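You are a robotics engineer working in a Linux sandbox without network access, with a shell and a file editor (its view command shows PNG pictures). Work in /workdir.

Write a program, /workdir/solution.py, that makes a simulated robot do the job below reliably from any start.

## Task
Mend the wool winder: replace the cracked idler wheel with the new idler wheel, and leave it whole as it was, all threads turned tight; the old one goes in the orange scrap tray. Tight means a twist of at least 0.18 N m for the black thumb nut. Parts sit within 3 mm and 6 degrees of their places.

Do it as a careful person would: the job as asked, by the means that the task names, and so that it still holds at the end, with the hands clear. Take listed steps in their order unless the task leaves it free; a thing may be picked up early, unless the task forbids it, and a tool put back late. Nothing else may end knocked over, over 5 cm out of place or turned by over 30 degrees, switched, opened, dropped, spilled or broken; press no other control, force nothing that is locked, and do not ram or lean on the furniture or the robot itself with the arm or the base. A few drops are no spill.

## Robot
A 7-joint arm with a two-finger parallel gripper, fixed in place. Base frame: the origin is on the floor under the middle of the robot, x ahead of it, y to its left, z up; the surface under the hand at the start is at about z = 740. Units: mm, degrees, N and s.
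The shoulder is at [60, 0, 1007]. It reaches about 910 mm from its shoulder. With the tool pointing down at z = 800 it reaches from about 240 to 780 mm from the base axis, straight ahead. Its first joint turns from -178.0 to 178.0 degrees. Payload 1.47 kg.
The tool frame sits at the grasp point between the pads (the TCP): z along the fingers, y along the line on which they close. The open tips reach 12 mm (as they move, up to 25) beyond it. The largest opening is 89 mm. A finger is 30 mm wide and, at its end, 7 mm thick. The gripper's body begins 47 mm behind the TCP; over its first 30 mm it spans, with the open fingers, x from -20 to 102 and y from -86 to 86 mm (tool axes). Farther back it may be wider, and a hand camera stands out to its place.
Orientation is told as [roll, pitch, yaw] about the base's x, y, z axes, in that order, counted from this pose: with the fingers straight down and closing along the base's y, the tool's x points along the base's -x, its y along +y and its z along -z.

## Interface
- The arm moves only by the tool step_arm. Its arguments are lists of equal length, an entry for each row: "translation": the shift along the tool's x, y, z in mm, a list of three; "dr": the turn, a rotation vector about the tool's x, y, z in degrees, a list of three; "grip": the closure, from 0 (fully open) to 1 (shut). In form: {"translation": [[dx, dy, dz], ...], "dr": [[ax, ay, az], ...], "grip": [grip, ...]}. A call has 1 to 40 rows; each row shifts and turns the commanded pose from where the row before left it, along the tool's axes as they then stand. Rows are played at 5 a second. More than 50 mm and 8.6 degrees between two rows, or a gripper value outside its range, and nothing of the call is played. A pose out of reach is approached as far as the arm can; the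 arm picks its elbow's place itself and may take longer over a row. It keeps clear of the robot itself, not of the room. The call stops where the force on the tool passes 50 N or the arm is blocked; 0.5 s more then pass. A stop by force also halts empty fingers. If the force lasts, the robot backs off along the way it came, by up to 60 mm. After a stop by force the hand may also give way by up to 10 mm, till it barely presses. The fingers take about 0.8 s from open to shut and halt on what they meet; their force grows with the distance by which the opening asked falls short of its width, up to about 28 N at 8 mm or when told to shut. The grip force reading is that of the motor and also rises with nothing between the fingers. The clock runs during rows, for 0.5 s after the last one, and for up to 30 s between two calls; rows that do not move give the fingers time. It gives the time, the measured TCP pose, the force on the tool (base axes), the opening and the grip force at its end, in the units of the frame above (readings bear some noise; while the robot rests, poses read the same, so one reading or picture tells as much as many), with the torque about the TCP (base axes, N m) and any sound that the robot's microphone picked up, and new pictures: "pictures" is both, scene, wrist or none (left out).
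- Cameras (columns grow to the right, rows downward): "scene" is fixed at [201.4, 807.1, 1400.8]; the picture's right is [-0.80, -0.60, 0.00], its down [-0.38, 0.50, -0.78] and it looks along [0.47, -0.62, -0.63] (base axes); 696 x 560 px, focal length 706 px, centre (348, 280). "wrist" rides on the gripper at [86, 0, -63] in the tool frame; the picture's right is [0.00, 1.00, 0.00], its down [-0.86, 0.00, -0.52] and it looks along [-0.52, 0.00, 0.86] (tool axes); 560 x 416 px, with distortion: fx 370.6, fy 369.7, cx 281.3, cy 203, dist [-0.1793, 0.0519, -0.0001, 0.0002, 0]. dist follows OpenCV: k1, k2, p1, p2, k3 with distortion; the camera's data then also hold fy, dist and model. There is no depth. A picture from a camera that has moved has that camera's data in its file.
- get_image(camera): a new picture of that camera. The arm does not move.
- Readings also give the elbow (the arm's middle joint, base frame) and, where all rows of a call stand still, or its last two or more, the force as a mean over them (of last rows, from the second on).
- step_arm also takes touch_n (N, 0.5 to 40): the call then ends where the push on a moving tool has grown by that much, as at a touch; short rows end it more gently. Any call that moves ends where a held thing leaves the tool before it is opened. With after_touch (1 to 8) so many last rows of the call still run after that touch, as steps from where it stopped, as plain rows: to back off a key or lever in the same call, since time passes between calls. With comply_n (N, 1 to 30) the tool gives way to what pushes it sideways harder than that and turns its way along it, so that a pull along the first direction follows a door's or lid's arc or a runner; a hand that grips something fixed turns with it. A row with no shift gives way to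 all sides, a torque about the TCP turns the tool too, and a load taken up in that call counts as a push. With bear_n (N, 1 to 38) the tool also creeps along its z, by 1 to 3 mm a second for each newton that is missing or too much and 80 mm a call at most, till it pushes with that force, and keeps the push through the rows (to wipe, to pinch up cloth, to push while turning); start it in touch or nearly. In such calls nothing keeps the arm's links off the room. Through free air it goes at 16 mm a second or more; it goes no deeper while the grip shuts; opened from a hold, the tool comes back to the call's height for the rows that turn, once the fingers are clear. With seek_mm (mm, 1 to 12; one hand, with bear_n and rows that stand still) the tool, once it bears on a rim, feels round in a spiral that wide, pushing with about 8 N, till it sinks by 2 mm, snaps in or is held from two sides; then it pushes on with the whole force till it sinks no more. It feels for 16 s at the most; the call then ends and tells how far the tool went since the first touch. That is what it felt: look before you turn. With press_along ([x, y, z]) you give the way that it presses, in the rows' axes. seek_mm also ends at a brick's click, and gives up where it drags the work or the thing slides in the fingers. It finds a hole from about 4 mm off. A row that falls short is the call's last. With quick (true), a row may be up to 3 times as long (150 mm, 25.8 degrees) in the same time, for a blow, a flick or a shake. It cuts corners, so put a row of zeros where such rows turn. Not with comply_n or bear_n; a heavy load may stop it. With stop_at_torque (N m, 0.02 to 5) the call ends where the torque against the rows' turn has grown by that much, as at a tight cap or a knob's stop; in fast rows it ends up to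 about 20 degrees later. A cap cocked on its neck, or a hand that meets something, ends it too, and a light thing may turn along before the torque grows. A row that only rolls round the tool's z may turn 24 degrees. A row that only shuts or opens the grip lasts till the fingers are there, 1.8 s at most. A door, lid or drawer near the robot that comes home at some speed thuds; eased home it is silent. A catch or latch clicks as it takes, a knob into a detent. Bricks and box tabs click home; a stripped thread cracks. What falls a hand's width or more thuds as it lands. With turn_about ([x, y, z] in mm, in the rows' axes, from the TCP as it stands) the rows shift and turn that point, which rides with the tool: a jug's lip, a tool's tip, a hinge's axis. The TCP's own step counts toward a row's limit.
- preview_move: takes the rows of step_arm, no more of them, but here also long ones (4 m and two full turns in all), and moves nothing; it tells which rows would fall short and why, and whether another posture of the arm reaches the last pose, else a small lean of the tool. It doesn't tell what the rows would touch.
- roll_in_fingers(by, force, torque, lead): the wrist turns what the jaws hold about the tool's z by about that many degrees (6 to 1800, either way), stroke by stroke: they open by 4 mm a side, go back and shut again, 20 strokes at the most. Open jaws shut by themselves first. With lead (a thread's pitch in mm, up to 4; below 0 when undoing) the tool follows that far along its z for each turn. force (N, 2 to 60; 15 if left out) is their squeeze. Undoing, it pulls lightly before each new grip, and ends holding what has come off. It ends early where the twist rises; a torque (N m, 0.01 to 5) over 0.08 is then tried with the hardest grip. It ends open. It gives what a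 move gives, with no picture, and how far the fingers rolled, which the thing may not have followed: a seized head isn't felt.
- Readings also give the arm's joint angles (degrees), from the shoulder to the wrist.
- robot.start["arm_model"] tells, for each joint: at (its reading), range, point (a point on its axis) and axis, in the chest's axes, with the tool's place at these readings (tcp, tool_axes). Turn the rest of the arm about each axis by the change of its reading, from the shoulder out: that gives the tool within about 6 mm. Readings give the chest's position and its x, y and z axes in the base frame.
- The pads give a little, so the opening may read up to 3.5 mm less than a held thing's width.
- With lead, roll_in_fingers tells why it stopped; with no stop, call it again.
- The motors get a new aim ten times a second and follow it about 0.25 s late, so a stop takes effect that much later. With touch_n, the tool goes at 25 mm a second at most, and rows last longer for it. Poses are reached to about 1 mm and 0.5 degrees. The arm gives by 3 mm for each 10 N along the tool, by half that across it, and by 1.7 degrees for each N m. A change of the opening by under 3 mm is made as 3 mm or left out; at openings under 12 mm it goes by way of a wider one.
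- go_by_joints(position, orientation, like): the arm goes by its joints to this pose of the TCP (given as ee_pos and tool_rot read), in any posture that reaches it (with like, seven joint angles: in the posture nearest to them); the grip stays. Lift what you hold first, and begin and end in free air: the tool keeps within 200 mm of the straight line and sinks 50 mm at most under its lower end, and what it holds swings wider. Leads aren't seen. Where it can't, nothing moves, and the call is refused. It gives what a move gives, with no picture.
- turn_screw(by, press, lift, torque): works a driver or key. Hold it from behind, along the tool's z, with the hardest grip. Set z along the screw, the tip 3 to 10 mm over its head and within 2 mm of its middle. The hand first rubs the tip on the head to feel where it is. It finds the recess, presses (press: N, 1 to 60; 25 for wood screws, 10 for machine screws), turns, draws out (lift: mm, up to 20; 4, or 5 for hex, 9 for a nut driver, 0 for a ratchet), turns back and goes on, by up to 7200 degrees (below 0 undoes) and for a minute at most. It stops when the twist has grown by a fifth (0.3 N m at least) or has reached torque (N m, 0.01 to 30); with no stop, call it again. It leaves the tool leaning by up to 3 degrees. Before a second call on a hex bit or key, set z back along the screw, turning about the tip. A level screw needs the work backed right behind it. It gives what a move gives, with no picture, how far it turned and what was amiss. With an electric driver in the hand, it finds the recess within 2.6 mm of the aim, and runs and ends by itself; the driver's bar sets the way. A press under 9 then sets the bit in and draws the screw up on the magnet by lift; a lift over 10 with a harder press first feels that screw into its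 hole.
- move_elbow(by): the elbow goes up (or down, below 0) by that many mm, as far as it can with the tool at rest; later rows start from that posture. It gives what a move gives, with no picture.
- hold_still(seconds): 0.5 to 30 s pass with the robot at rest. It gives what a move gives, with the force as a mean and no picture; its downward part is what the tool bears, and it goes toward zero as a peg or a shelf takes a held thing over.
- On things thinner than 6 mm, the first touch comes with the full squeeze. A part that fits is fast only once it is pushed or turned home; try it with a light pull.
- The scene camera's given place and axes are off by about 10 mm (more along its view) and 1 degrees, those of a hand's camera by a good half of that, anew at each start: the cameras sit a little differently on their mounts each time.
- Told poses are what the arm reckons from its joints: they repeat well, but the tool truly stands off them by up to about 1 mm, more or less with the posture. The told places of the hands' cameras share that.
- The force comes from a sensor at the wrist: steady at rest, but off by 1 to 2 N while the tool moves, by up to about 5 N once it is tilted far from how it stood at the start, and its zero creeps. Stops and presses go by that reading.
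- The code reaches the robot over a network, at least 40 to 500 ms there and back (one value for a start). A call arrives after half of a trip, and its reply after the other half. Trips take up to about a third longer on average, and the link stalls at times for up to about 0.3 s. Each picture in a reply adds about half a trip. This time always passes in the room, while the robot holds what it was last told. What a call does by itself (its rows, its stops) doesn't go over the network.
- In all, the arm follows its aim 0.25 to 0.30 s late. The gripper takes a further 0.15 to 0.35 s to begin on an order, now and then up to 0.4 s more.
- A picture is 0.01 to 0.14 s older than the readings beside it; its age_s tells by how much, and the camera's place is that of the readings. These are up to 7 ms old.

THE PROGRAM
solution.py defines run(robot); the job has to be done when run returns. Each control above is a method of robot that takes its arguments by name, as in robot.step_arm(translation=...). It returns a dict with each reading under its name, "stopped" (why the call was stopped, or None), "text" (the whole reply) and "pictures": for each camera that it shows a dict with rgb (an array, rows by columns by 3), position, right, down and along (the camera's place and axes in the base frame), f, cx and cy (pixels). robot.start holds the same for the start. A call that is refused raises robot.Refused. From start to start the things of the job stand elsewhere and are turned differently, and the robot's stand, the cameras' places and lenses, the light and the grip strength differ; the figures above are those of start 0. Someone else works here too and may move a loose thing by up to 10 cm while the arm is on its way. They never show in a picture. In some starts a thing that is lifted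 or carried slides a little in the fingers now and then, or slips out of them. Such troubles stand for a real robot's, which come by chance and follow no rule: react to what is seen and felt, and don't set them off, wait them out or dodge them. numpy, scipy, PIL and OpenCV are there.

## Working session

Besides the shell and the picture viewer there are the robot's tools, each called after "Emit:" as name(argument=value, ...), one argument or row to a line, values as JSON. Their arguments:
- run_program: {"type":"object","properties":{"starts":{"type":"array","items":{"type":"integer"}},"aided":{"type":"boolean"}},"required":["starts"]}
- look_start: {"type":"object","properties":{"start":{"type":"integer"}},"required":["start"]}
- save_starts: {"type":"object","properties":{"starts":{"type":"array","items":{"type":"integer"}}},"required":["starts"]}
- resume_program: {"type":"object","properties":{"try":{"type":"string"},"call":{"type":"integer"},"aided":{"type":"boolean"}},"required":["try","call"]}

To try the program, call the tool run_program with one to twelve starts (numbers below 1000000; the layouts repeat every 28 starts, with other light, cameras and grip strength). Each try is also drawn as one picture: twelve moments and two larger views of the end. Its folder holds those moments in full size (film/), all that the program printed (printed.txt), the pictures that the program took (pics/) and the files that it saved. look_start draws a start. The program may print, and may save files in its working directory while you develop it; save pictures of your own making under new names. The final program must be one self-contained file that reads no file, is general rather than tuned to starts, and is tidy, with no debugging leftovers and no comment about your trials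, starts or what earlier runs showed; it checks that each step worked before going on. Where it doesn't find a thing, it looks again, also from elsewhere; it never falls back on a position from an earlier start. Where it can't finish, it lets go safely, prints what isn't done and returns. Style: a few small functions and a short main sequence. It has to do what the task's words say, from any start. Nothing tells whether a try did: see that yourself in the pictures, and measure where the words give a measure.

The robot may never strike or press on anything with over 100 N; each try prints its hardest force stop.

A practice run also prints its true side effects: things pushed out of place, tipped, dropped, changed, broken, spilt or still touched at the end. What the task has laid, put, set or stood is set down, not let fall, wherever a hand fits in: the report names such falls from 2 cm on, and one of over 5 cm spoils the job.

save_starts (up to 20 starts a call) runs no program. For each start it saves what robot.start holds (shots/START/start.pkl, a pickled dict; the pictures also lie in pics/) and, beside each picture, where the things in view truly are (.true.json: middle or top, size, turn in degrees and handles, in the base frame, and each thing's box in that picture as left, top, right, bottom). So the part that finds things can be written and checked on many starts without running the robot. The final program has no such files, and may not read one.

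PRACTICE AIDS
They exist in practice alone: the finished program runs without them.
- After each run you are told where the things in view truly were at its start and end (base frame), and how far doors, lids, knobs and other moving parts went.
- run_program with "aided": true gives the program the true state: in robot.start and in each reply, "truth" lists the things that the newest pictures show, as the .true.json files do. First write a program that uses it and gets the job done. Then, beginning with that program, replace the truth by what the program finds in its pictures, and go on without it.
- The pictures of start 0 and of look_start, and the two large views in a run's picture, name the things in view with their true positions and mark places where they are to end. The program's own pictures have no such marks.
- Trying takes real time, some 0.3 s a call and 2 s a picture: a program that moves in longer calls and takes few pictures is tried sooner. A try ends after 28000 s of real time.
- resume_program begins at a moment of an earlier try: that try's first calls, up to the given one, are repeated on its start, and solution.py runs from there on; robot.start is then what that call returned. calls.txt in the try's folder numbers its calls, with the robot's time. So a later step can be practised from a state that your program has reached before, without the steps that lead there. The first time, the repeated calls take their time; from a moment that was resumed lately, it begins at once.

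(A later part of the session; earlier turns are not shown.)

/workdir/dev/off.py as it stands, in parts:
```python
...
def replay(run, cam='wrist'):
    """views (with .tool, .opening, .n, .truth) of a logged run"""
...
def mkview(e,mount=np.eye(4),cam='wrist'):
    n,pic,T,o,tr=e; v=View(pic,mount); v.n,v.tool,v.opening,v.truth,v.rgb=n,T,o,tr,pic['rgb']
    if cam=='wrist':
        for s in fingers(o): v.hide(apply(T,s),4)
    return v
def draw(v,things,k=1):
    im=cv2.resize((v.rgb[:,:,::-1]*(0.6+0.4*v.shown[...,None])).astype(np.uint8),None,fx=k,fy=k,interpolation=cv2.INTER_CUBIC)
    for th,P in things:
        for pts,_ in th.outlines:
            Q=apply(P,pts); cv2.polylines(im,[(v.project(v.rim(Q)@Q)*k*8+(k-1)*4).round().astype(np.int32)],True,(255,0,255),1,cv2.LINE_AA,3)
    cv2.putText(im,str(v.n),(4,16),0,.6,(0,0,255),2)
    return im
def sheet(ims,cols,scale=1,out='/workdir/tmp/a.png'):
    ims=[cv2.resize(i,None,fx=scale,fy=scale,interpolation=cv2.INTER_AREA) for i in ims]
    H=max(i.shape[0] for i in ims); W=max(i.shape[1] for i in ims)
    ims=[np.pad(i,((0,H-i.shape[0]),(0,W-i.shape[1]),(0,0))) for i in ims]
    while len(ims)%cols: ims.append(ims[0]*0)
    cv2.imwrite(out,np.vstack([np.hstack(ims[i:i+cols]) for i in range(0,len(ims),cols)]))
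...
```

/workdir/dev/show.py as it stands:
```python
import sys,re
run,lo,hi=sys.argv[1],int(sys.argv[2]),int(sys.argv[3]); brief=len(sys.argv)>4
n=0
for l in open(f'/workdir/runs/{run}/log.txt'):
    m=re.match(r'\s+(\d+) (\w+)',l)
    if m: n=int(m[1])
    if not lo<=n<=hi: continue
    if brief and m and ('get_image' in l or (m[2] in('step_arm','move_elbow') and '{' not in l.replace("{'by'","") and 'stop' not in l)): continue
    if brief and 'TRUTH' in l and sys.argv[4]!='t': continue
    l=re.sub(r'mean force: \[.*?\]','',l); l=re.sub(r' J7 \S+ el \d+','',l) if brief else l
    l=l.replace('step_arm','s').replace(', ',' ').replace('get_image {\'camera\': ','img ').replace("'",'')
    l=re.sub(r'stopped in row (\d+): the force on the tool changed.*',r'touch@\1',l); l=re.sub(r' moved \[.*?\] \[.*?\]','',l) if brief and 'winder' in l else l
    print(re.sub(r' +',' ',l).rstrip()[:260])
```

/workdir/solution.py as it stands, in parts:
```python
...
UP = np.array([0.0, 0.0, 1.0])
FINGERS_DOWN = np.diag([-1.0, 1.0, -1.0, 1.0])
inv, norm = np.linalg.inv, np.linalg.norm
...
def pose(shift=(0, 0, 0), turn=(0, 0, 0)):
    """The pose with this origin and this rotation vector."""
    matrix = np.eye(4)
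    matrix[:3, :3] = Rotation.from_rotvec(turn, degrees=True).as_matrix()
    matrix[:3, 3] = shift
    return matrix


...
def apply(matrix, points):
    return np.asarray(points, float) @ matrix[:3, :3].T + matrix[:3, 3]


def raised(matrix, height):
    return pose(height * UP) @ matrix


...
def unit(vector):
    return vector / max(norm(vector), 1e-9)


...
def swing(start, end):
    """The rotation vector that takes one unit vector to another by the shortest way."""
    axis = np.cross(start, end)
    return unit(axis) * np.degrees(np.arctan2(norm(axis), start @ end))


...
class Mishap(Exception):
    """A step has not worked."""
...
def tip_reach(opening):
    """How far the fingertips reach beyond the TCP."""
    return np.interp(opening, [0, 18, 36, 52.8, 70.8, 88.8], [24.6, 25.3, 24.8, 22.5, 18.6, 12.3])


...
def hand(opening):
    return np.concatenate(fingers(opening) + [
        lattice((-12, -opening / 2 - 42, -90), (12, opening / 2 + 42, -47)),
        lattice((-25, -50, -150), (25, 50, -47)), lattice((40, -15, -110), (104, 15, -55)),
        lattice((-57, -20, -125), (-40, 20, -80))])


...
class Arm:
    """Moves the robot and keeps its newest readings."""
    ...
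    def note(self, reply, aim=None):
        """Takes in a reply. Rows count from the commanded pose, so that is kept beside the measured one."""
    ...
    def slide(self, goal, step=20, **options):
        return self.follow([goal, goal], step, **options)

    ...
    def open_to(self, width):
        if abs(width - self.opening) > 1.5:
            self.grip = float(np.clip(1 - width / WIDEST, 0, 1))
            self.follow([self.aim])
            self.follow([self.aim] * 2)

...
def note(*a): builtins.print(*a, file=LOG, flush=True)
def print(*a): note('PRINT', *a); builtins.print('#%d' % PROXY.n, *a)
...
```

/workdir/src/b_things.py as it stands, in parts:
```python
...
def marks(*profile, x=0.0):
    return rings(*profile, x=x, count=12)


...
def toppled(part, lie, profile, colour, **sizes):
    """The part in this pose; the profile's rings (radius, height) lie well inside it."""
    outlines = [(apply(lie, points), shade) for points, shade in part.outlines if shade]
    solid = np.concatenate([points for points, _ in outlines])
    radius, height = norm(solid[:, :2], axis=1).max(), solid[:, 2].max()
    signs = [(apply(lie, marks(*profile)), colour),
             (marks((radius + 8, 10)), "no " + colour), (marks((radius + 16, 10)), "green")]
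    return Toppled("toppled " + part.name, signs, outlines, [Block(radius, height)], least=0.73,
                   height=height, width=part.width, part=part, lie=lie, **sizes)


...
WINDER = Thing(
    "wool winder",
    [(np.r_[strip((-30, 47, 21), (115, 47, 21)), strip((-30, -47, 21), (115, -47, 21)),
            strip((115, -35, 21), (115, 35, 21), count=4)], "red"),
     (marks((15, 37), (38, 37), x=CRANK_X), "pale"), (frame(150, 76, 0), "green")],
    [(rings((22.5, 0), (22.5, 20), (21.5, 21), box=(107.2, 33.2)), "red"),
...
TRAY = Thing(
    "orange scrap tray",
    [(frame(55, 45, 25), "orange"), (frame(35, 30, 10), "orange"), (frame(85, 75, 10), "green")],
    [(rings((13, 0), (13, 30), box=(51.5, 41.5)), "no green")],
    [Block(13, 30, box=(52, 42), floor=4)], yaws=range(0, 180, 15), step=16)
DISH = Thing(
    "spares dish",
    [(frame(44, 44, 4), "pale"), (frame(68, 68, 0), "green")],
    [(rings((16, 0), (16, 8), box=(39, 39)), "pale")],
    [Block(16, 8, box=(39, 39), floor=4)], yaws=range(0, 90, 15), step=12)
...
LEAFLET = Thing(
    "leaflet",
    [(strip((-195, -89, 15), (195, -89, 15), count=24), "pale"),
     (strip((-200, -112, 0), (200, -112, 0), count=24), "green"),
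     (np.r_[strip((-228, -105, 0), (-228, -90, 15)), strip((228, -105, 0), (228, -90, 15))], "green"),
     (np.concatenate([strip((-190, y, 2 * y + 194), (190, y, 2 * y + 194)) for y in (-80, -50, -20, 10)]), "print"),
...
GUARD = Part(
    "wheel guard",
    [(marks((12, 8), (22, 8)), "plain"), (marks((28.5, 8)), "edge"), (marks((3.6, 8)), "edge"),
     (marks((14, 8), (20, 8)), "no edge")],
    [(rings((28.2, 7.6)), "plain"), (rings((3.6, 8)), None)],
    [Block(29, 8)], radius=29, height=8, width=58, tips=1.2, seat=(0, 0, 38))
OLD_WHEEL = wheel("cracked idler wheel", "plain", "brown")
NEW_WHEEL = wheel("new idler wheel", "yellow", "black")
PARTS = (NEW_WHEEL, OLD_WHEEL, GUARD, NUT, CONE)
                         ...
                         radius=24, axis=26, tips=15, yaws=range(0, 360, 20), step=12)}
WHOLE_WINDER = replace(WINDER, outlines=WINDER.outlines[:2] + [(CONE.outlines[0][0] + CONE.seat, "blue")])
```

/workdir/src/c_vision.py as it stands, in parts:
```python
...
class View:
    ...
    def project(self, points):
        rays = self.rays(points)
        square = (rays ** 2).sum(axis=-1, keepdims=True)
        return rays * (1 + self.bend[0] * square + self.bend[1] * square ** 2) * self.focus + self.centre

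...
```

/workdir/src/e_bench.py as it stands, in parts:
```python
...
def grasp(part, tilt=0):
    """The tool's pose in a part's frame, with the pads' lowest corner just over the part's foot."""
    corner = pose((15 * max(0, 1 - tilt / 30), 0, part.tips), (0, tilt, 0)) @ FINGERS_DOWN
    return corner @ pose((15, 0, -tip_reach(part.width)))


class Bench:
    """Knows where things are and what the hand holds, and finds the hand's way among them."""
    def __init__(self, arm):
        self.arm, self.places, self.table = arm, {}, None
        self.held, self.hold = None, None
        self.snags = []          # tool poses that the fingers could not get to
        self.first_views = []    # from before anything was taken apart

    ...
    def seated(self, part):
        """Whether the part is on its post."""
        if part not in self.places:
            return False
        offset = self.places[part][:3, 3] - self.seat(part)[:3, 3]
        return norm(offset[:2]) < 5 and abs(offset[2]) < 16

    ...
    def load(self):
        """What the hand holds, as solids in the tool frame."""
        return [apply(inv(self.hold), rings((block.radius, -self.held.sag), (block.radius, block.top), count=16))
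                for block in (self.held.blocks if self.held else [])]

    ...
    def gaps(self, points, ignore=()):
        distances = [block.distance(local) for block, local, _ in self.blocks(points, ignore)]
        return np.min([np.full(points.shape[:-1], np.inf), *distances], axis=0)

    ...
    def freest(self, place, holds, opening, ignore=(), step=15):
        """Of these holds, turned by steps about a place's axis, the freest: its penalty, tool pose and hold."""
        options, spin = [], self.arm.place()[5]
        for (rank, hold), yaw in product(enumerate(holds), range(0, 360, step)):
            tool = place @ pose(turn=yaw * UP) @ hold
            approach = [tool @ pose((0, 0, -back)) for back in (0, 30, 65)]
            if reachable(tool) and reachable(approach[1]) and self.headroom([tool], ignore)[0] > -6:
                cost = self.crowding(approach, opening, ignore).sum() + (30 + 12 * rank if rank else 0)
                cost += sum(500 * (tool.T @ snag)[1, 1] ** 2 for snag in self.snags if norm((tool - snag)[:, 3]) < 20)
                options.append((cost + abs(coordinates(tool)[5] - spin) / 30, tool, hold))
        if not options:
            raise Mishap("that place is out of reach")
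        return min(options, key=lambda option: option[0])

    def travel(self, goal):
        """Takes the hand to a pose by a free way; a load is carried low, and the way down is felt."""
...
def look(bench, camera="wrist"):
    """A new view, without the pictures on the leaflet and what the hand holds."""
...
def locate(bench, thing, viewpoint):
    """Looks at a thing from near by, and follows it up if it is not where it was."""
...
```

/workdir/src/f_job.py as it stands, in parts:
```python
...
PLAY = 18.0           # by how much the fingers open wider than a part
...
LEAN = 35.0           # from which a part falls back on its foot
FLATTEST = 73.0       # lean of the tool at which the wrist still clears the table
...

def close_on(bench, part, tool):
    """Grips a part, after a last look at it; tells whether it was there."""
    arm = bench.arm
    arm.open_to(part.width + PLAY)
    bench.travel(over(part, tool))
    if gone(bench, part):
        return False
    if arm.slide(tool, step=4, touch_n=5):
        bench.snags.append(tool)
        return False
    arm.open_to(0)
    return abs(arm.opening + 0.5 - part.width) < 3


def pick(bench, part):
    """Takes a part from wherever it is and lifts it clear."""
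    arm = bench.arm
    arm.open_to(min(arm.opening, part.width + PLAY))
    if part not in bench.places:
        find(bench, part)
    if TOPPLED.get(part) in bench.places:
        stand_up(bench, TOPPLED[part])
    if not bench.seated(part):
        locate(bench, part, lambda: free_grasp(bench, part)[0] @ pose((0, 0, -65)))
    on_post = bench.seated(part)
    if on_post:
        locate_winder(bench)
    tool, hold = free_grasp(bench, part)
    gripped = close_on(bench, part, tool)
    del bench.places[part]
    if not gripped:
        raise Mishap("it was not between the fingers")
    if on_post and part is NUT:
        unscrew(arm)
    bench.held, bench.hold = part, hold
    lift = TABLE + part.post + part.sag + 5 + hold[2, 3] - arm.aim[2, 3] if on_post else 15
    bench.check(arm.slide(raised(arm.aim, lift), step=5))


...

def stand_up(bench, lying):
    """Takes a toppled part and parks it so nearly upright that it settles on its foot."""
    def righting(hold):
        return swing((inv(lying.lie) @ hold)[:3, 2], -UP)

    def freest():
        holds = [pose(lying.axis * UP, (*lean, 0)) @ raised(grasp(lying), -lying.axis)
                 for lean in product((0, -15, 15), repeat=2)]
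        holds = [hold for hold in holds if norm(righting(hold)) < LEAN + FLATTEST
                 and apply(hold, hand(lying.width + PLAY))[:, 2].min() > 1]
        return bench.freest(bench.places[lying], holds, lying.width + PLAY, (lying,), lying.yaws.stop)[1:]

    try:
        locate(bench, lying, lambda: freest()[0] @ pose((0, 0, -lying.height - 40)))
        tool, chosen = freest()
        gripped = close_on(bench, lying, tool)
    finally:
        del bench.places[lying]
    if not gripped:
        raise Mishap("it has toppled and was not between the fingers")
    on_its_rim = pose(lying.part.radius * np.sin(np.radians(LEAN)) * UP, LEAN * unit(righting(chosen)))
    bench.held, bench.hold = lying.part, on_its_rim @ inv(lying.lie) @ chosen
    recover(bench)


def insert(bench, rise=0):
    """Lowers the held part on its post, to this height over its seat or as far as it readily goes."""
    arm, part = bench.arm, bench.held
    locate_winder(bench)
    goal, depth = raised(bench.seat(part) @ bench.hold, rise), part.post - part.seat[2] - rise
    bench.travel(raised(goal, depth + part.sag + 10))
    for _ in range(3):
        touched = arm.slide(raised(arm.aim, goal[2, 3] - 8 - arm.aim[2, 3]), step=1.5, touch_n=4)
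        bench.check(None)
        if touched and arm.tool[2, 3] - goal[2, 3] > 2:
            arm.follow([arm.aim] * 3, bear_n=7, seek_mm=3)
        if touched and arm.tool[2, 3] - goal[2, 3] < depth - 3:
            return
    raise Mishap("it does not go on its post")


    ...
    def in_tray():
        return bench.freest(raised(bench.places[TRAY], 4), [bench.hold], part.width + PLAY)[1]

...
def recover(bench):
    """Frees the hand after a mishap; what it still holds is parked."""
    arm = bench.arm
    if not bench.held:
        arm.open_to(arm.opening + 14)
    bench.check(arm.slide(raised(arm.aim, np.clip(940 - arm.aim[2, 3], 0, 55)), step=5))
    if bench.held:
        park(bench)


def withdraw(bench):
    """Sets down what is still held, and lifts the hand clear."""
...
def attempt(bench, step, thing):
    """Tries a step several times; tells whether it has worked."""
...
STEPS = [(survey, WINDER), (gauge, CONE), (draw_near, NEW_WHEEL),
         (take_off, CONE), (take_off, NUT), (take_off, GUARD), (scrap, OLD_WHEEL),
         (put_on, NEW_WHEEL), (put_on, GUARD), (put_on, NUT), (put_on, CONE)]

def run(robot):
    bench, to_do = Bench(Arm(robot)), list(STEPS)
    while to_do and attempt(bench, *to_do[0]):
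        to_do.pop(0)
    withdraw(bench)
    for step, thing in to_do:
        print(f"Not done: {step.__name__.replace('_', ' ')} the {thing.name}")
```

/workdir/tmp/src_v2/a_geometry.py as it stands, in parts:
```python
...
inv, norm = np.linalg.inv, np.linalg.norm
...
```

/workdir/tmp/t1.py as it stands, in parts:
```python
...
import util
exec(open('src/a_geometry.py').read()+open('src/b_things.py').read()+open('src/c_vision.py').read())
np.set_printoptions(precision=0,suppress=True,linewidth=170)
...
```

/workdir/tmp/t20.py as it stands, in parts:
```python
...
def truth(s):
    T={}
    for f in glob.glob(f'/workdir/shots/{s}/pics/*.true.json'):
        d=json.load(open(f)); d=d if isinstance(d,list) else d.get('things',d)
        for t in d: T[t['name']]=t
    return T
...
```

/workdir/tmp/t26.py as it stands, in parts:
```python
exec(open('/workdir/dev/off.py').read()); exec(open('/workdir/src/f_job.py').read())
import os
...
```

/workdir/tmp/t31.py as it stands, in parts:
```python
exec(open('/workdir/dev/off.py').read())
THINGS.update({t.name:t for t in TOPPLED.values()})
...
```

Emit:
run_program(
  starts=[90,91,95,98,99,102,103,106],
  aided=true,
)

```text
start 90: the program ran to its end; ended at 689 s after 264 calls; force stops 0; side effects: wd worn was dropped, not set down; picture: runs/033_start90/film.png
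truly, at the start (base frame, mm): wool winder base middle [670.0, 331.0, 791.0], turned -71.0 degrees; crank wheel middle [646.0, 402.0, 784.0], turned -71.0 degrees; cone spindle middle [686.0, 286.0, 795.0], turned -71.0 degrees; new idler wheel middle [636.0, 593.0, 751.0], turned -60.0 degrees; wheel guard middle [670.0, 331.0, 782.0], turned -71.0 degrees; blue winding cone middle [686.0, 286.0, 850.0], turned -71.0 degrees; black thumb nut middle [670.0, 331.0, 793.0], turned -71.0 degrees; cracked idler wheel middle [670.0, 331.0, 770.0], turned -71.0 degrees; orange scrap tray inside top [641.0, 42.0, 744.0], turned -119.0 degrees; orange scrap tray middle [641.0, 42.0, 755.0], turned -119.0 degrees
truly, at the end (base frame, mm): wool winder base middle [670.0, 331.0, 791.0], turned -71.0 degrees; crank wheel middle [646.0, 402.0, 784.0], turned -71.0 degrees; cone spindle middle [686.0, 286.0, 795.0], turned -71.0 degrees; new idler wheel middle [636.0, 593.0, 751.0], turned -60.0 degrees; wheel guard middle [514.0, 434.0, 744.0], turned -60.0 degrees; blue winding cone middle [530.0, 329.0, 784.0], turned -69.0 degrees; black thumb nut middle [546.0, 239.0, 746.0], turned -33.0 degrees; cracked idler wheel middle [662.0, 135.0, 767.0], turned -31.0 degrees; orange scrap tray inside top [641.0, 42.0, 744.0], turned -119.0 degrees; winder leaflet middle [885.0, 297.0, 873.0], turned -90.0 degrees; orange scrap tray middle [641.0, 42.0, 755.0], turned -119.0 degrees; white spares dish middle [636.0, 593.0, 744.0], turned -60.0 degrees
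#49 blue winding cone: it has slipped out of the fingers
#102 black thumb nut: it has slipped out of the fingers
#168 cracked idler wheel: it has slipped out of the fingers
#204 cracked idler wheel: that place is out of reach
#215 cracked idler wheel: that place is out of reach
#226 cracked idler wheel: that place is out of reach
#237 cracked idler wheel: that place is out of reach
#248 cracked idler wheel: that place is out of reach
#261 cracked idler wheel: that place is out of reach
#265 Not done: scrap the cracked idler wheel
#265 Not done: put on the new idler wheel
#265 Not done: put on the wheel guard
#265 Not done: put on the black thumb nut
#265 Not done: put on the blue winding cone
#265 real 1054.9563822746277 cpu 23.88311446

start 91: the program ran to its end; ended at 1170 s after 392 calls; force stops 0; side effects: none; picture: runs/033_start91/film.png
truly, at the start (base frame, mm): wool winder base middle [678.0, 76.0, 791.0], turned -86.0 degrees; crank wheel middle [673.0, 150.0, 784.0], turned -86.0 degrees; cone spindle middle [682.0, 27.0, 795.0], turned -86.0 degrees; new idler wheel middle [650.0, 335.0, 751.0], turned -96.0 degrees; wheel guard middle [678.0, 76.0, 782.0], turned -86.0 degrees; blue winding cone middle [682.0, 27.0, 850.0], turned -86.0 degrees; black thumb nut middle [678.0, 76.0, 793.0], turned -86.0 degrees; cracked idler wheel middle [678.0, 76.0, 770.0], turned -86.0 degrees; orange scrap tray inside top [666.0, -247.0, 744.0], turned -72.0 degrees
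truly, at the end (base frame, mm): wool winder base middle [678.0, 75.0, 791.0], turned -86.0 degrees; crank wheel middle [673.0, 150.0, 784.0], turned -86.0 degrees; cone spindle middle [681.0, 27.0, 795.0], turned -88.0 degrees; new idler wheel middle [679.0, 76.0, 770.0], turned 40.0 degrees; wheel guard middle [679.0, 76.0, 782.0], turned -86.0 degrees; blue winding cone middle [681.0, 27.0, 850.0], turned -161.0 degrees; black thumb nut middle [678.0, 75.0, 793.0], turned -89.0 degrees; cracked idler wheel middle [665.0, -248.0, 751.0], turned -162.0 degrees; orange scrap tray inside top [666.0, -247.0, 744.0], turned -72.0 degrees; winder leaflet middle [914.0, 93.0, 873.0], turned -89.0 degrees; orange scrap tray middle [666.0, -247.0, 755.0], turned -72.0 degrees; white spares dish middle [650.0, 336.0, 744.0], turned -96.0 degrees
#49 blue winding cone: it has slipped out of the fingers
#119 black thumb nut: it has slipped out of the fingers
#139 black thumb nut: it was not between the fingers
#242 new idler wheel: it has slipped out of the fingers
#393 real 1876.198658466339 cpu 31.499281364

start 95: the program ran to its end; ended at 808 s after 242 calls; force stops 0; side effects: none; picture: runs/033_start95/film.png
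truly, at the start (base frame, mm): wool winder base middle [538.0, 158.0, 791.0], turned 104.0 degrees; crank wheel middle [556.0, 85.0, 784.0], turned 104.0 degrees; cone spindle middle [526.0, 205.0, 795.0], turned 104.0 degrees; new idler wheel middle [622.0, -98.0, 751.0], turned 118.0 degrees; wheel guard middle [538.0, 158.0, 782.0], turned 104.0 degrees; blue winding cone middle [526.0, 205.0, 850.0], turned 104.0 degrees; black thumb nut middle [538.0, 158.0, 793.0], turned 104.0 degrees; cracked idler wheel middle [538.0, 158.0, 770.0], turned 104.0 degrees; orange scrap tray inside top [568.0, 448.0, 744.0], turned 113.0 degrees; winder leaflet middle [337.0, 298.0, 873.0], turned 91.0 degrees
truly, at the end (base frame, mm): wool winder base middle [538.0, 158.0, 791.0], turned 104.0 degrees; crank wheel middle [556.0, 85.0, 784.0], turned 104.0 degrees; cone spindle middle [526.0, 205.0, 795.0], turned 103.0 degrees; new idler wheel middle [622.0, -98.0, 751.0], turned 118.0 degrees; wheel guard middle [537.0, 158.0, 782.0], turned 108.0 degrees; blue winding cone middle [656.0, 231.0, 784.0], turned 104.0 degrees; black thumb nut middle [579.0, 146.0, 768.0], turned 88.0 degrees; cracked idler wheel middle [537.0, 158.0, 770.0], turned 105.0 degrees; orange scrap tray inside top [568.0, 448.0, 744.0], turned 113.0 degrees; winder leaflet middle [337.0, 298.0, 873.0], turned 91.0 degrees; white spares dish middle [622.0, -98.0, 744.0], turned 118.0 degrees; orange scrap tray middle [568.0, 448.0, 755.0], turned 113.0 degrees
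#71 black thumb nut: it has slipped out of the fingers
#91 black thumb nut: it was not between the fingers
#121 black thumb nut: it was not between the fingers
#150 black thumb nut: it was not between the fingers
#180 black thumb nut: it was not between the fingers
#210 black thumb nut: it was not between the fingers
#239 black thumb nut: it was not between the fingers
#243 Not done: take off the black thumb nut
#243 Not done: take off the wheel guard
#243 Not done: scrap the cracked idler wheel
#243 Not done: put on the new idler wheel
#243 Not done: put on the wheel guard
#243 Not done: put on the black thumb nut
#243 Not done: put on the blue winding cone
#243 real 1177.059376001358 cpu 30.113965314

start 98: the program ran to its end; ended at 1342 s after 495 calls; force stops 0; side effects: none; picture: runs/033_start98/film.png
truly, at the start (base frame, mm): wool winder base middle [608.0, 290.0, 791.0], turned 142.0 degrees; crank wheel middle [667.0, 245.0, 784.0], turned 142.0 degrees; cone spindle middle [570.0, 320.0, 795.0], turned 142.0 degrees; new idler wheel middle [817.0, 158.0, 751.0], turned 105.0 degrees; wheel guard middle [608.0, 290.0, 782.0], turned 142.0 degrees; blue winding cone middle [570.0, 320.0, 850.0], turned 142.0 degrees; black thumb nut middle [608.0, 290.0, 793.0], turned 142.0 degrees; cracked idler wheel middle [608.0, 290.0, 770.0], turned 142.0 degrees; orange scrap tray inside top [417.0, 562.0, 744.0], turned 133.0 degrees; winder leaflet middle [471.0, 152.0, 873.0], turned 136.0 degrees; orange scrap tray middle [417.0, 562.0, 755.0], turned 133.0 degrees
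truly, at the end (base frame, mm): wool winder base middle [608.0, 290.0, 791.0], turned 142.0 degrees; crank wheel middle [667.0, 244.0, 784.0], turned 141.0 degrees; cone spindle middle [570.0, 320.0, 795.0], turned 142.0 degrees; new idler wheel middle [608.0, 290.0, 770.0], turned 66.0 degrees; wheel guard middle [607.0, 290.0, 782.0], turned -148.0 degrees; blue winding cone middle [721.0, 436.0, 767.0], turned 160.0 degrees; black thumb nut middle [608.0, 290.0, 793.0], turned 19.0 degrees; cracked idler wheel middle [417.0, 562.0, 751.0], turned -137.0 degrees; orange scrap tray inside top [418.0, 562.0, 744.0], turned 133.0 degrees; winder leaflet middle [471.0, 152.0, 873.0], turned 136.0 degrees; white spares dish middle [817.0, 158.0, 744.0], turned 105.0 degrees
#73 black thumb nut: it has slipped out of the fingers
#94 black thumb nut: it was not between the fingers
#246 wheel guard: it has slipped out of the fingers
#270 wheel guard: it has slipped out of the fingers
#380 blue winding cone: it has slipped out of the fingers
#391 blue winding cone: that place is out of reach
#410 blue winding cone: that place is out of reach
#429 blue winding cone: that place is out of reach
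#450 blue winding cone: that place is out of reach
#471 blue winding cone: that place is out of reach
#492 blue winding cone: that place is out of reach
#496 Not done: put on the blue winding cone
#496 real 2107.0878150463104 cpu 53.0883247

start 99: the program ran to its end; ended at 1087 s after 362 calls; force stops 0; side effects: none; picture: runs/033_start99/film.png
truly, at the start (base frame, mm): wool winder base middle [507.0, 395.0, 791.0], turned 155.0 degrees; crank wheel middle [575.0, 364.0, 784.0], turned 155.0 degrees; cone spindle middle [463.0, 416.0, 795.0], turned 155.0 degrees; new idler wheel middle [777.0, 208.0, 751.0], turned 115.0 degrees; wheel guard middle [507.0, 395.0, 782.0], turned 155.0 degrees; blue winding cone middle [463.0, 416.0, 850.0], turned 155.0 degrees; black thumb nut middle [507.0, 395.0, 793.0], turned 155.0 degrees; cracked idler wheel middle [507.0, 395.0, 770.0], turned 155.0 degrees; orange scrap tray inside top [348.0, 572.0, 744.0], turned 120.0 degrees; winder leaflet middle [378.0, 217.0, 873.0], turned 136.0 degrees; orange scrap tray middle [348.0, 572.0, 755.0], turned 120.0 degrees
truly, at the end (base frame, mm): wool winder base middle [507.0, 395.0, 791.0], turned 155.0 degrees; crank wheel middle [575.0, 364.0, 784.0], turned 155.0 degrees; cone spindle middle [463.0, 416.0, 795.0], turned 149.0 degrees; new idler wheel middle [507.0, 396.0, 770.0], turned 105.0 degrees; wheel guard middle [507.0, 396.0, 782.0], turned -34.0 degrees; blue winding cone middle [463.0, 417.0, 850.0], turned -53.0 degrees; black thumb nut middle [507.0, 395.0, 793.0], turned 146.0 degrees; cracked idler wheel middle [348.0, 572.0, 751.0], turned -47.0 degrees; orange scrap tray inside top [347.0, 572.0, 744.0], turned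 120.0 degrees; winder leaflet middle [378.0, 217.0, 873.0], turned 136.0 degrees; orange scrap tray middle [347.0, 572.0, 755.0], turned 120.0 degrees
#110 cracked idler wheel: it has slipped out of the fingers
#216 wheel guard: it has slipped out of the fingers
#314 blue winding cone: it has slipped out of the fingers
#363 real 1920.5033640861511 cpu 28.347904459

start 102: the program ran to its end; ended at 1472 s after 472 calls; force stops 0; side effects: none; picture: runs/033_start102/film.png
truly, at the start (base frame, mm): wool winder base middle [440.0, -492.0, 791.0], turned 59.0 degrees; crank wheel middle [401.0, -556.0, 784.0], turned 59.0 degrees; cone spindle middle [465.0, -451.0, 795.0], turned 59.0 degrees; new idler wheel middle [256.0, -659.0, 751.0], turned 40.0 degrees; wheel guard middle [440.0, -492.0, 782.0], turned 59.0 degrees; blue winding cone middle [465.0, -451.0, 850.0], turned 59.0 degrees; black thumb nut middle [440.0, -492.0, 793.0], turned 59.0 degrees; cracked idler wheel middle [440.0, -492.0, 770.0], turned 59.0 degrees; orange scrap tray inside top [659.0, -263.0, 744.0], turned 69.0 degrees; winder leaflet middle [284.0, -307.0, 873.0], turned 45.0 degrees
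truly, at the end (base frame, mm): wool winder base middle [440.0, -492.0, 791.0], turned 59.0 degrees; crank wheel middle [401.0, -556.0, 784.0], turned 59.0 degrees; cone spindle middle [465.0, -451.0, 795.0], turned 58.0 degrees; new idler wheel middle [440.0, -492.0, 770.0], turned 24.0 degrees; wheel guard middle [440.0, -491.0, 782.0], turned 74.0 degrees; blue winding cone middle [465.0, -451.0, 850.0], turned -151.0 degrees; black thumb nut middle [440.0, -492.0, 793.0], turned -145.0 degrees; cracked idler wheel middle [659.0, -263.0, 751.0], turned 159.0 degrees; orange scrap tray inside top [659.0, -263.0, 744.0], turned 69.0 degrees; winder leaflet middle [284.0, -307.0, 873.0], turned 45.0 degrees; orange scrap tray middle [659.0, -263.0, 755.0], turned 69.0 degrees; white spares dish middle [256.0, -659.0, 744.0], turned 40.0 degrees
#73 black thumb nut: it has slipped out of the fingers
#94 black thumb nut: it has toppled and was not between the fingers
#169 wheel guard: it has slipped out of the fingers
#205 wheel guard: the wheel guard is nowhere to be seen
#425 blue winding cone: it has slipped out of the fingers
#473 real 2221.969190120697 cpu 76.522691002

start 103: the program ran to its end; ended at 984 s after 397 calls; force stops 0; side effects: wd worn was dropped, not set down; picture: runs/033_start103/film.png
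truly, at the start (base frame, mm): wool winder base middle [573.0, 328.0, 791.0], turned 120.0 degrees; crank wheel middle [610.0, 264.0, 784.0], turned 120.0 degrees; cone spindle middle [549.0, 370.0, 795.0], turned 120.0 degrees; new idler wheel middle [856.0, 240.0, 751.0], turned 117.0 degrees; wheel guard middle [573.0, 328.0, 782.0], turned 120.0 degrees; blue winding cone middle [549.0, 370.0, 850.0], turned 120.0 degrees; black thumb nut middle [573.0, 328.0, 793.0], turned 120.0 degrees; cracked idler wheel middle [573.0, 328.0, 770.0], turned 120.0 degrees; orange scrap tray inside top [415.0, 514.0, 744.0], turned 134.0 degrees; orange scrap tray middle [415.0, 514.0, 755.0], turned 134.0 degrees
truly, at the end (base frame, mm): wool winder base middle [573.0, 328.0, 791.0], turned 120.0 degrees; crank wheel middle [610.0, 264.0, 784.0], turned 120.0 degrees; cone spindle middle [549.0, 370.0, 795.0], turned 120.0 degrees; new idler wheel middle [828.0, 228.0, 751.0], turned 113.0 degrees; wheel guard middle [260.0, 513.0, 744.0], turned 149.0 degrees; blue winding cone middle [711.0, 168.0, 784.0], turned 105.0 degrees; black thumb nut middle [531.0, 498.0, 746.0], turned 135.0 degrees; cracked idler wheel middle [442.0, 475.0, 766.0], turned -151.0 degrees; orange scrap tray inside top [414.0, 515.0, 744.0], turned 134.0 degrees; winder leaflet middle [427.0, 173.0, 873.0], turned 136.0 degrees; white spares dish middle [828.0, 228.0, 744.0], turned 113.0 degrees
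#136 cracked idler wheel: it has slipped out of the fingers
#172 cracked idler wheel: the cracked idler wheel is nowhere to be seen
#216 cracked idler wheel: the cracked idler wheel is nowhere to be seen
#260 cracked idler wheel: the cracked idler wheel is nowhere to be seen
#304 cracked idler wheel: the cracked idler wheel is nowhere to be seen
#348 cracked idler wheel: the cracked idler wheel is nowhere to be seen
#394 cracked idler wheel: the cracked idler wheel is nowhere to be seen
#398 Not done: scrap the cracked idler wheel
#398 Not done: put on the new idler wheel
#398 Not done: put on the wheel guard
#398 Not done: put on the black thumb nut
#398 Not done: put on the blue winding cone
#398 real 1375.2572808265686 cpu 57.204515173

start 106: the program ran to its end; ended at 484 s after 211 calls; force stops 0; side effects: none; picture: runs/033_start106/film.png
truly, at the start (base frame, mm): wool winder base middle [600.0, 122.0, 791.0], turned 92.0 degrees; crank wheel middle [603.0, 47.0, 784.0], turned 92.0 degrees; cone spindle middle [598.0, 170.0, 795.0], turned 92.0 degrees; new idler wheel middle [639.0, -191.0, 751.0], turned 62.0 degrees; wheel guard middle [600.0, 122.0, 782.0], turned 92.0 degrees; blue winding cone middle [598.0, 170.0, 850.0], turned 92.0 degrees; black thumb nut middle [600.0, 122.0, 793.0], turned 92.0 degrees; cracked idler wheel middle [600.0, 122.0, 770.0], turned 92.0 degrees; orange scrap tray inside top [597.0, 399.0, 744.0], turned 104.0 degrees; winder leaflet middle [416.0, 70.0, 873.0], turned 90.0 degrees; white spares dish middle [639.0, -191.0, 744.0], turned 62.0 degrees
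truly, at the end (base frame, mm): wool winder base middle [600.0, 122.0, 791.0], turned 92.0 degrees; crank wheel middle [603.0, 47.0, 784.0], turned 92.0 degrees; cone spindle middle [598.0, 170.0, 795.0], turned 94.0 degrees; new idler wheel middle [639.0, -191.0, 751.0], turned 62.0 degrees; wheel guard middle [600.0, 122.0, 782.0], turned 92.0 degrees; blue winding cone middle [909.0, 120.0, 767.0], turned -64.0 degrees; black thumb nut middle [600.0, 122.0, 793.0], turned 92.0 degrees; cracked idler wheel middle [600.0, 122.0, 770.0], turned 92.0 degrees; orange scrap tray inside top [597.0, 399.0, 744.0], turned 104.0 degrees; winder leaflet middle [416.0, 70.0, 873.0], turned 90.0 degrees
#51 blue winding cone: it has slipped out of the fingers
#62 blue winding cone: that place is out of reach
#90 blue winding cone: that place is out of reach
#118 blue winding cone: that place is out of reach
#148 blue winding cone: that place is out of reach
#178 blue winding cone: that place is out of reach
#208 blue winding cone: that place is out of reach
#212 Not done: take off the blue winding cone
#212 Not done: take off the black thumb nut
#212 Not done: take off the wheel guard
#212 Not done: scrap the cracked idler wheel
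#212 Not done: put on the new idler wheel
#212 Not done: put on the wheel guard
#212 Not done: put on the black thumb nut
#212 Not done: put on the blue winding cone
#212 real 542.9600594043732 cpu 38.240506422
```

```bash
cd /workdir && grep -H "slipped" runs/01[6-9]*/printed.txt runs/02[0139]*/printed.txt runs/030*/printed.txt | cut -c6-80; ls -d runs/01[6-9]* runs/02[0139]* runs/030* | wc -l; grep -hE "INJECT|LANDED" runs/033_start{90,95,98,103,106}/log.txt | cut -c1-100 | paste - - | sed "s/LANDED ('[^)]*)//" | cut -c8-140; python3 dev/show.py 033_start95 84 122 t | grep -E "touch|PRINT|SPOT|fit black thumb nut 1" | awk '!/fit/ || /\[5[78]/' | cut -c1-140 | head -20; python3 - <<'E'
exec(open('/workdir/dev/off.py').read())
ims=[]
for s,c,lo in (('90',(662,135,767),172),('103',(442,475,766),140),('95',(579,146,768),80)):
    best=[]
    for e in replay('033_start'+s)[0]:
        if e[0]<lo or e[0]>lo+40: continue
        v=mkview(e); at=v.project(np.array(c,float)).astype(int)
        if 60<at[0]<500 and 60<at[1]<330: best.append((norm(v.told[:3,3]-c),e[0],np.pad(draw(v,[]),((110,110),(110,110),(0,0)))[at[1]:at[1]+220,at[0]:at[0]+220]))
    ims+=[b[2] for b in sorted(best,key=lambda b:b[:2])[:2]]
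sheet(ims,6,1)
E
```

```text
016_start61/printed.txt:#166 black thumb nut: it has slipped out of the fin
016_start66/printed.txt:#187 black thumb nut: it has slipped out of the fin
018_start72/printed.txt:#82 black thumb nut: it has slipped out of the fing
018_start73/printed.txt:#59 blue winding cone: it has slipped out of the fi
018_start75/printed.txt:#140 new idler wheel: it has slipped out of the fin
018_start75/printed.txt:#221 wheel guard: it has slipped out of the fingers
018_start75/printed.txt:#300 black thumb nut: it has slipped out of the fin
018_start76/printed.txt:#44 blue winding cone: it has slipped out of the fi
018_start76/printed.txt:#94 black thumb nut: it has slipped out of the fing
018_start76/printed.txt:#140 wheel guard: it has slipped out of the fingers
018_start76/printed.txt:#191 cracked idler wheel: it has slipped out of the
018_start76/printed.txt:#246 new idler wheel: it has slipped out of the fin
018_start76/printed.txt:#336 black thumb nut: it has slipped out of the fin
018_start80/printed.txt:#110 cracked idler wheel: it has slipped out of the
018_start81/printed.txt:#72 black thumb nut: it has slipped out of the fing
018_start83/printed.txt:#72 black thumb nut: it has slipped out of the fing
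020_start127/printed.txt:wheel guard: it has slipped out of the fingers
021_start141/printed.txt:#85 wheel guard: it has slipped out of the fingers
021_start153/printed.txt:#251 blue winding cone: it has slipped out of the 
021_start156/printed.txt:#106 cracked idler wheel: it has slipped out of th
023_start186/printed.txt:#108 cracked idler wheel: it has slipped out of th
029_start243/printed.txt:#111 wheel guard: it has slipped out of the finger
84
('blue winding cone', 'take_off') foot at [544.8 283.2 886.8]	 ([472.0, 257.0, 784.0], 0)
('black thumb nut', 'take_off') foot at [598.7 250.5 838.2]	 ([612.0, 278.0, 746.0], 0)
('cracked idler wheel', 'scrap') foot at [646.7 112.5 863.7]	 ([662.0, 135.0, 767.0], 103)
('black thumb nut', 'take_off') foot at [582.2 146.8 837.7]	 ([579.0, 146.0, 768.0], 0)
('black thumb nut', 'take_off') foot at [610.7 310.7 838.4]	 ([610.0, 312.0, 792.0], 4)
('wheel guard', 'put_on') foot at [318.9 476.4 799.7]	 ([321.0, 477.0, 744.0], 0)
('blue winding cone', 'put_on') foot at [644.2 306.  865.2]	 ([721.0, 436.0, 767.0], 107)
('cracked idler wheel', 'scrap') foot at [446.3 471.5 893.6]	 ([442.0, 475.0, 766.0], 44)
('blue winding cone', 'take_off') foot at [644.1 164.4 886.7]	 ([909.0, 120.0, 767.0], 107)
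 fit black thumb nut 1 0.79 [580.4 147.5 761. ] moved [0.8 1.1 0. ] [0. 0. 0.] err [ 1.4 1.5 -0. ] z -1.0 tilt 0.0/0
 SPOT black thumb nut True like 0.83 err [ 1.4 1.5 -0. ] z -1.0 tilt 0.0/0
 88 s 3 {touch_n: 8} t 392.4 p [580.1 147.6 809.2] r [-0.1 0.0 60.1] F [0.7 0.1 1.1] Tz 0.01 o 44.8
 fit black thumb nut 1 0.72 [580.3 147.9 761. ] moved [-0. 0.4 0. ] [0. 0. 0.] err [ 1.3 1.9 -0. ] z -1.0 tilt 0.0/0
 90 s 7 {touch_n: 5} t 394.6 p [580.3 147.5 808.9] r [0.1 0.1 60.1] F [0.0 0.0 1.1] Tz 0.01 o 45.2 touch@3
PRINT black thumb nut: it was not between the fingers
 SPOT wool winder True like 0.90 err [-0.1 0. -0.1] z 0.0 tilt 0.0/0
 SPOT black thumb nut True like 0.86 err [ 0.3 0.3 -0. ] z -1.0 tilt 0.0/0
 115 s 10 {touch_n: 8} t 465.1 p [576.1 157.1 852.2] r [0.1 0.0 -75.2] F [0.2 0.0 -0.3] Tz 0.0 o 45.2
 fit black thumb nut 1 0.83 [580.2 144. 761. ] moved [ 0.9 -2.4 0. ] [0. 0. 0.] err [ 1.2 -2. -0. ] z -1.0 tilt 0.0/0
 SPOT black thumb nut True like 0.70 err [ 1.2 -2. -0. ] z -1.0 tilt 0.0/0
 118 s 3 {touch_n: 8} t 472.0 p [577.8 154.2 809.6] r [0.1 0.0 -75.2] F [0.6 0.4 1.7] Tz -0.01 o 45.2
 fit black thumb nut 1 0.86 [579.8 143.8 761. ] moved [-0.4 -0.2 0. ] [0. 0. 0.] err [ 0.8 -2.2 -0. ] z -1.0 tilt 0.0/0
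 120 s 7 {touch_n: 5} t 474.3 p [578.3 154.5 809.1] r [0.0 0.0 -75.2] F [0.6 0.1 1.1] Tz 0.0 o 45.2 touch@3
PRINT black thumb nut: it was not between the fingers
```

View /workdir/tmp/a.png

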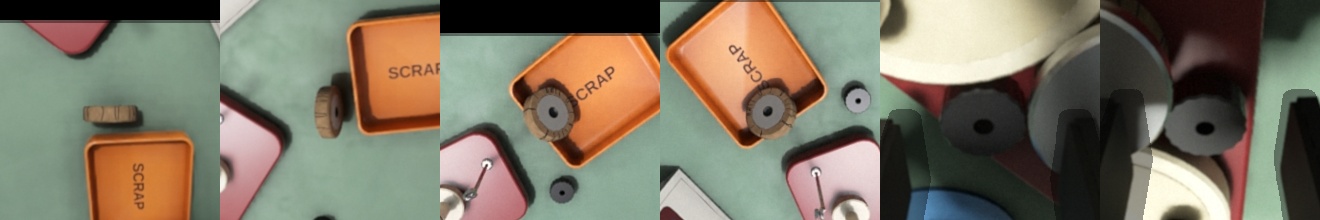

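```bash
cd /workdir && rm -rf tmp/src_v3 && cp -r src tmp/src_v3 && cp solution.py tmp/sol_033.py && python3 - <<'E'
p='src/b_things.py'; s=open(p).read()
s=s.replace('for points, shade in part.outlines if shade]','for points, shade in part.outlines if shade == colour]')
s=s.replace('''WHOLE_WINDER = ''','''TOPPLED.update({part: toppled(part, pose((7, 0, 26), (0, -90, 0)), [(22, 4), (22, 10)], tyre,
                              radius=10, axis=26, tips=20, yaws=range(0, 180, 15))
                for part, tyre in ((OLD_WHEEL, "brown"), (NEW_WHEEL, "black"))})
WHOLE_WINDER = ''')
open(p,'w').write(s)
p='src/e_bench.py'; s=open(p).read()
s=s.replace('''        self.snags = []          # tool poses that the fingers could not get to
''','')
s=s.replace('''                cost += sum(500 * (tool.T @ snag)[1, 1] ** 2 for snag in self.snags if norm((tool - snag)[:, 3]) < 20)
''','')
open(p,'w').write(s)
p='src/f_job.py'; s=open(p).read()
s=s.replace('''        bench.snags.append(tool)
''','''        if part in PARTS and not bench.seated(part):
            ease_out(bench, part)
''')
s=s.replace('''def close_on(''','''def ease_out(bench, part):
    """Slides a part that the fingers cannot get round towards the open, with their tips on its top."""
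    arm, place, ways = bench.arm, bench.places[part], marks((14, 0))
    way = ways[bench.gaps(place[:3, 3] + ways + 25 * UP, ignore=(part,)).argmax()]
    tool = bench.freest(pose(way / 3) @ place, [raised(FINGERS_DOWN, part.height + tip_reach(0))], 0, (part,))[1]
    bench.travel(raised(tool, 25))
    arm.open_to(0)
    arm.slide(raised(tool, -8), step=1.5, touch_n=3)
    arm.slide(pose(way) @ arm.aim, step=2, bear_n=5)


def close_on(''')
old=s[s.index('def stand_up'):s.index('def insert')]
new='''def righting(lying, hold):
    """The turn from fingers down that sets a toppled part upright in this hold."""
    return swing((inv(lying.lie) @ hold)[:3, 2], -UP)


def toppled_grasp(bench, lying):
    """The tool's pose for taking a toppled part, and the hold; one that can right it is preferred."""
    holds = [pose(lying.axis * UP, (*lean, 0)) @ raised(grasp(lying), -lying.axis)
             for lean in sorted(product((0, -15, 15, -28, 28), repeat=2), key=norm)]
    holds = [hold for hold in holds if apply(hold, hand(lying.width + PLAY))[:, 2].min() > 1]
    holds.sort(key=lambda hold: norm(righting(lying, hold)) > LEAN + FLATTEST)
    return bench.freest(bench.places[lying], holds, lying.width + PLAY, (lying,), lying.yaws.stop)[1:]


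def stand_up(bench, lying):
    """Takes a toppled part and parks it so nearly upright that it settles on its foot."""
    try:
        locate(bench, lying, lambda: toppled_grasp(bench, lying)[0] @ pose((0, 0, -lying.height - 40)))
        tool, hold = toppled_grasp(bench, lying)
        gripped = close_on(bench, lying, tool)
    finally:
        del bench.places[lying]
    if not gripped:
        raise Mishap("it has toppled and was not between the fingers")
    turn = righting(lying, hold)
    if norm(turn) > LEAN + FLATTEST:
        bench.held, bench.hold = lying, hold
        raise Mishap("it has toppled and must first be laid nearer")
    on_its_rim = pose(lying.part.radius * np.sin(np.radians(LEAN)) * UP, LEAN * unit(turn))
    bench.held, bench.hold = lying.part, on_its_rim @ inv(lying.lie) @ hold
    recover(bench)


'''
s=s.replace(old,new)
s=s.replace('''    pick(bench, part)
    locate(bench, TRAY, lambda: raised(in_tray(), 70))''','''    if not bench.held:
        pick(bench, part)
    locate(bench, TRAY, lambda: raised(in_tray(), 70))''')
s=s.replace('(take_off, GUARD), (scrap, OLD_WHEEL),','(take_off, GUARD), (pick, OLD_WHEEL), (scrap, OLD_WHEEL),')
s=s[:s.index('def run(robot):')]+'''def run(robot):
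    bench, undone = Bench(Arm(robot)), list(STEPS)
    for step, thing in STEPS:
        if attempt(bench, step, thing):
            undone.remove((step, thing))
        elif step is not scrap:    # the winder can be built up without that one
            break
    withdraw(bench)
    for step, thing in undone:
        print(f"Not done: {step.__name__.replace('_', ' ')} the {thing.name}")
'''
open(p,'w').write(s)
E
cat > dev/resume.py <<'E'
"""resume.py RUN CALL FIRST LAST: dev build that goes on from a logged call with the surveyed bench"""
import sys,pickle,subprocess,glob
for f in sorted(glob.glob('/workdir/src/[a-f]_*.py')): exec(open(f).read())
log=pickle.load(open(f'/workdir/runs/{sys.argv[1]}/log.pkl','rb'))
class Fake:
    class Refused(Exception): pass
    start=log[0][2]; i=0
    def __getattr__(s,name):
        def call(**kw):
            Fake.i+=1; e=log[Fake.i]; assert e[0]==name,(Fake.i,e[0],name); return e[2]
        return call
b=Bench(Arm(Fake())); [s(b,t) for s,t in STEPS[:3]]; truth={}
for e in log[:int(sys.argv[2])]: truth.update({t['name']:t for t in e[2].get('truth') or []})
lo,hi=int(sys.argv[3]),int(sys.argv[4])
for _,p in STEPS[3:lo]:
    c=truth[p.name]['centre']; b.places[p]=pose((c[0],c[1],c[2]-p.height/2))
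del b.places[STEPS[lo][1]]
state=({t.name:p.tolist() for t,p in b.places.items()},b.arm.mount.tolist(),float(b.arm.droop),b.table.round(1).tolist())
subprocess.run(['/workdir/dev/build.sh','dev'])
open('/workdir/solution.py','a').write(f'''
STATE={state}
_binit=Bench.__init__
def _b(s,arm):
    _binit(s,arm); T={{t.name:t for t in (WINDER,TRAY,DISH,LEAFLET,*PARTS)}}
    s.places={{T[n]:np.array(p) for n,p in STATE[0].items()}}; arm.mount=np.array(STATE[1]); arm.droop=STATE[2]; s.table=np.array(STATE[3])
    arm.note(arm.reading); arm.grip=1.0; v=look(s); v.shown*=0; s.first_views=[v]; recover(s)
Bench.__init__=_b; STEPS[:]=STEPS[{lo}:{hi}]
''')
E
sed -n '69,73p' runs/033_start95/calls.txt | cut -c1-100; python3 dev/resume.py 033_start95 70 4 5
```

```text
69 340.9 s step_arm
70 342.3 s step_arm
71 344.1 s step_arm
72 345.4 s step_arm
73 349.1 s step_arm
1326 solution.py
```

Emit:
resume_program(
  try="033_start95",
  call=70,
  aided=true,
)

```text
start 95: the program ran to its end; ended at 497 s after 61 calls; force stops 0; side effects: none; picture: runs/034_start95/film.png
truly, at the start (base frame, mm): wool winder base middle [538.0, 158.0, 791.0], turned 104.0 degrees; crank wheel middle [556.0, 85.0, 784.0], turned 104.0 degrees; cone spindle middle [526.0, 205.0, 795.0], turned 104.0 degrees; new idler wheel middle [622.0, -98.0, 751.0], turned 118.0 degrees; wheel guard middle [538.0, 158.0, 782.0], turned 104.0 degrees; blue winding cone middle [526.0, 205.0, 850.0], turned 104.0 degrees; black thumb nut middle [538.0, 158.0, 793.0], turned 104.0 degrees; cracked idler wheel middle [538.0, 158.0, 770.0], turned 104.0 degrees; orange scrap tray inside top [568.0, 448.0, 744.0], turned 113.0 degrees; winder leaflet middle [337.0, 298.0, 873.0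], turned 91.0 degrees
truly, at the end (base frame, mm): wool winder base middle [538.0, 158.0, 791.0], turned 104.0 degrees; crank wheel middle [555.0, 85.0, 784.0], turned 104.0 degrees; cone spindle middle [526.0, 205.0, 795.0], turned 103.0 degrees; new idler wheel middle [622.0, -98.0, 751.0], turned 118.0 degrees; wheel guard middle [538.0, 158.0, 782.0], turned 104.0 degrees; blue winding cone middle [656.0, 231.0, 784.0], turned 104.0 degrees; black thumb nut middle [657.0, 129.0, 746.0], turned 88.0 degrees; cracked idler wheel middle [537.0, 158.0, 770.0], turned 104.0 degrees; orange scrap tray inside top [568.0, 448.0, 744.0], turned 113.0 degrees; white spares dish middle [622.0, -98.0, 744.0], turned 118.0 degrees; winder leaflet middle [337.0, 298.0, 873.0], turned 91.0 degrees
#28 black thumb nut: it was not between the fingers
#62 real 176.78981590270996 cpu 6.498259531
```

```bash
cd /workdir && python3 dev/show.py 034_start95 20 60 t | grep -E "TRUTH|bear|touch@" | cut -c1-150 | head -9; python3 dev/resume.py 033_start90 167 6 8
```

```text
 TRUTH moved wheel guard [538.0 158.0 783.0] -> [538.0 158.0 783.0] tilt 5
 21 s 7 {touch_n: 5} t 395.2 p [581.1 147.4 808.7] r [0.1 0.0 60.1] F [0.0 0.2 0.5] Tz 0.0 o 45.2 touch@3
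 TRUTH moved wheel guard [538.0 158.0 783.0] -> [538.0 158.0 782.0] tilt 0
 26 s 23 {touch_n: 3} t 406.4 p [584.2 149.3 799.4] r [0.0 0.1 74.8] F [0.4 0.2 0.1] Tz 0.0 o 0.0 touch@19
 TRUTH moved black thumb nut [579.0 146.0 768.0] -> [592.0 150.0 769.0] tilt 0
 27 s 8 {bear_n: 5} t 408.9 p [597.8 152.9 799.3] r [-0.1 0.1 74.8] F [-1.8 -0.7 4.5] Tz -0.01 o 0.0
 TRUTH moved black thumb nut [590.0 149.0 769.0] -> [590.0 149.0 783.0] tilt 0
 TRUTH moved black thumb nut [590.0 149.0 783.0] -> [657.0 129.0 808.0] tilt 0
 TRUTH moved black thumb nut [657.0 129.0 808.0] -> [658.0 129.0 772.0] tilt 0
1326 solution.py
```

Emit:
resume_program(
  try="033_start90",
  call=167,
  aided=true,
)

```text
start 90: the program ran to its end; ended at 661 s after 71 calls; force stops 0; side effects: none; picture: runs/035_start90/film.png
truly, at the start (base frame, mm): wool winder base middle [670.0, 331.0, 791.0], turned -71.0 degrees; crank wheel middle [646.0, 402.0, 784.0], turned -71.0 degrees; cone spindle middle [686.0, 286.0, 795.0], turned -71.0 degrees; new idler wheel middle [636.0, 593.0, 751.0], turned -60.0 degrees; wheel guard middle [670.0, 331.0, 782.0], turned -71.0 degrees; blue winding cone middle [686.0, 286.0, 850.0], turned -71.0 degrees; black thumb nut middle [670.0, 331.0, 793.0], turned -71.0 degrees; cracked idler wheel middle [670.0, 331.0, 770.0], turned -71.0 degrees; orange scrap tray inside top [641.0, 42.0, 744.0], turned -119.0 degrees; orange scrap tray middle [641.0, 42.0, 755.0], turned -119.0 degrees
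truly, at the end (base frame, mm): 
#72 real 173.61724066734314 cpu 6.916037383
```

```bash
cd /workdir && python3 dev/resume.py 033_start98 379 11 12
```

```text
1326 solution.py
```

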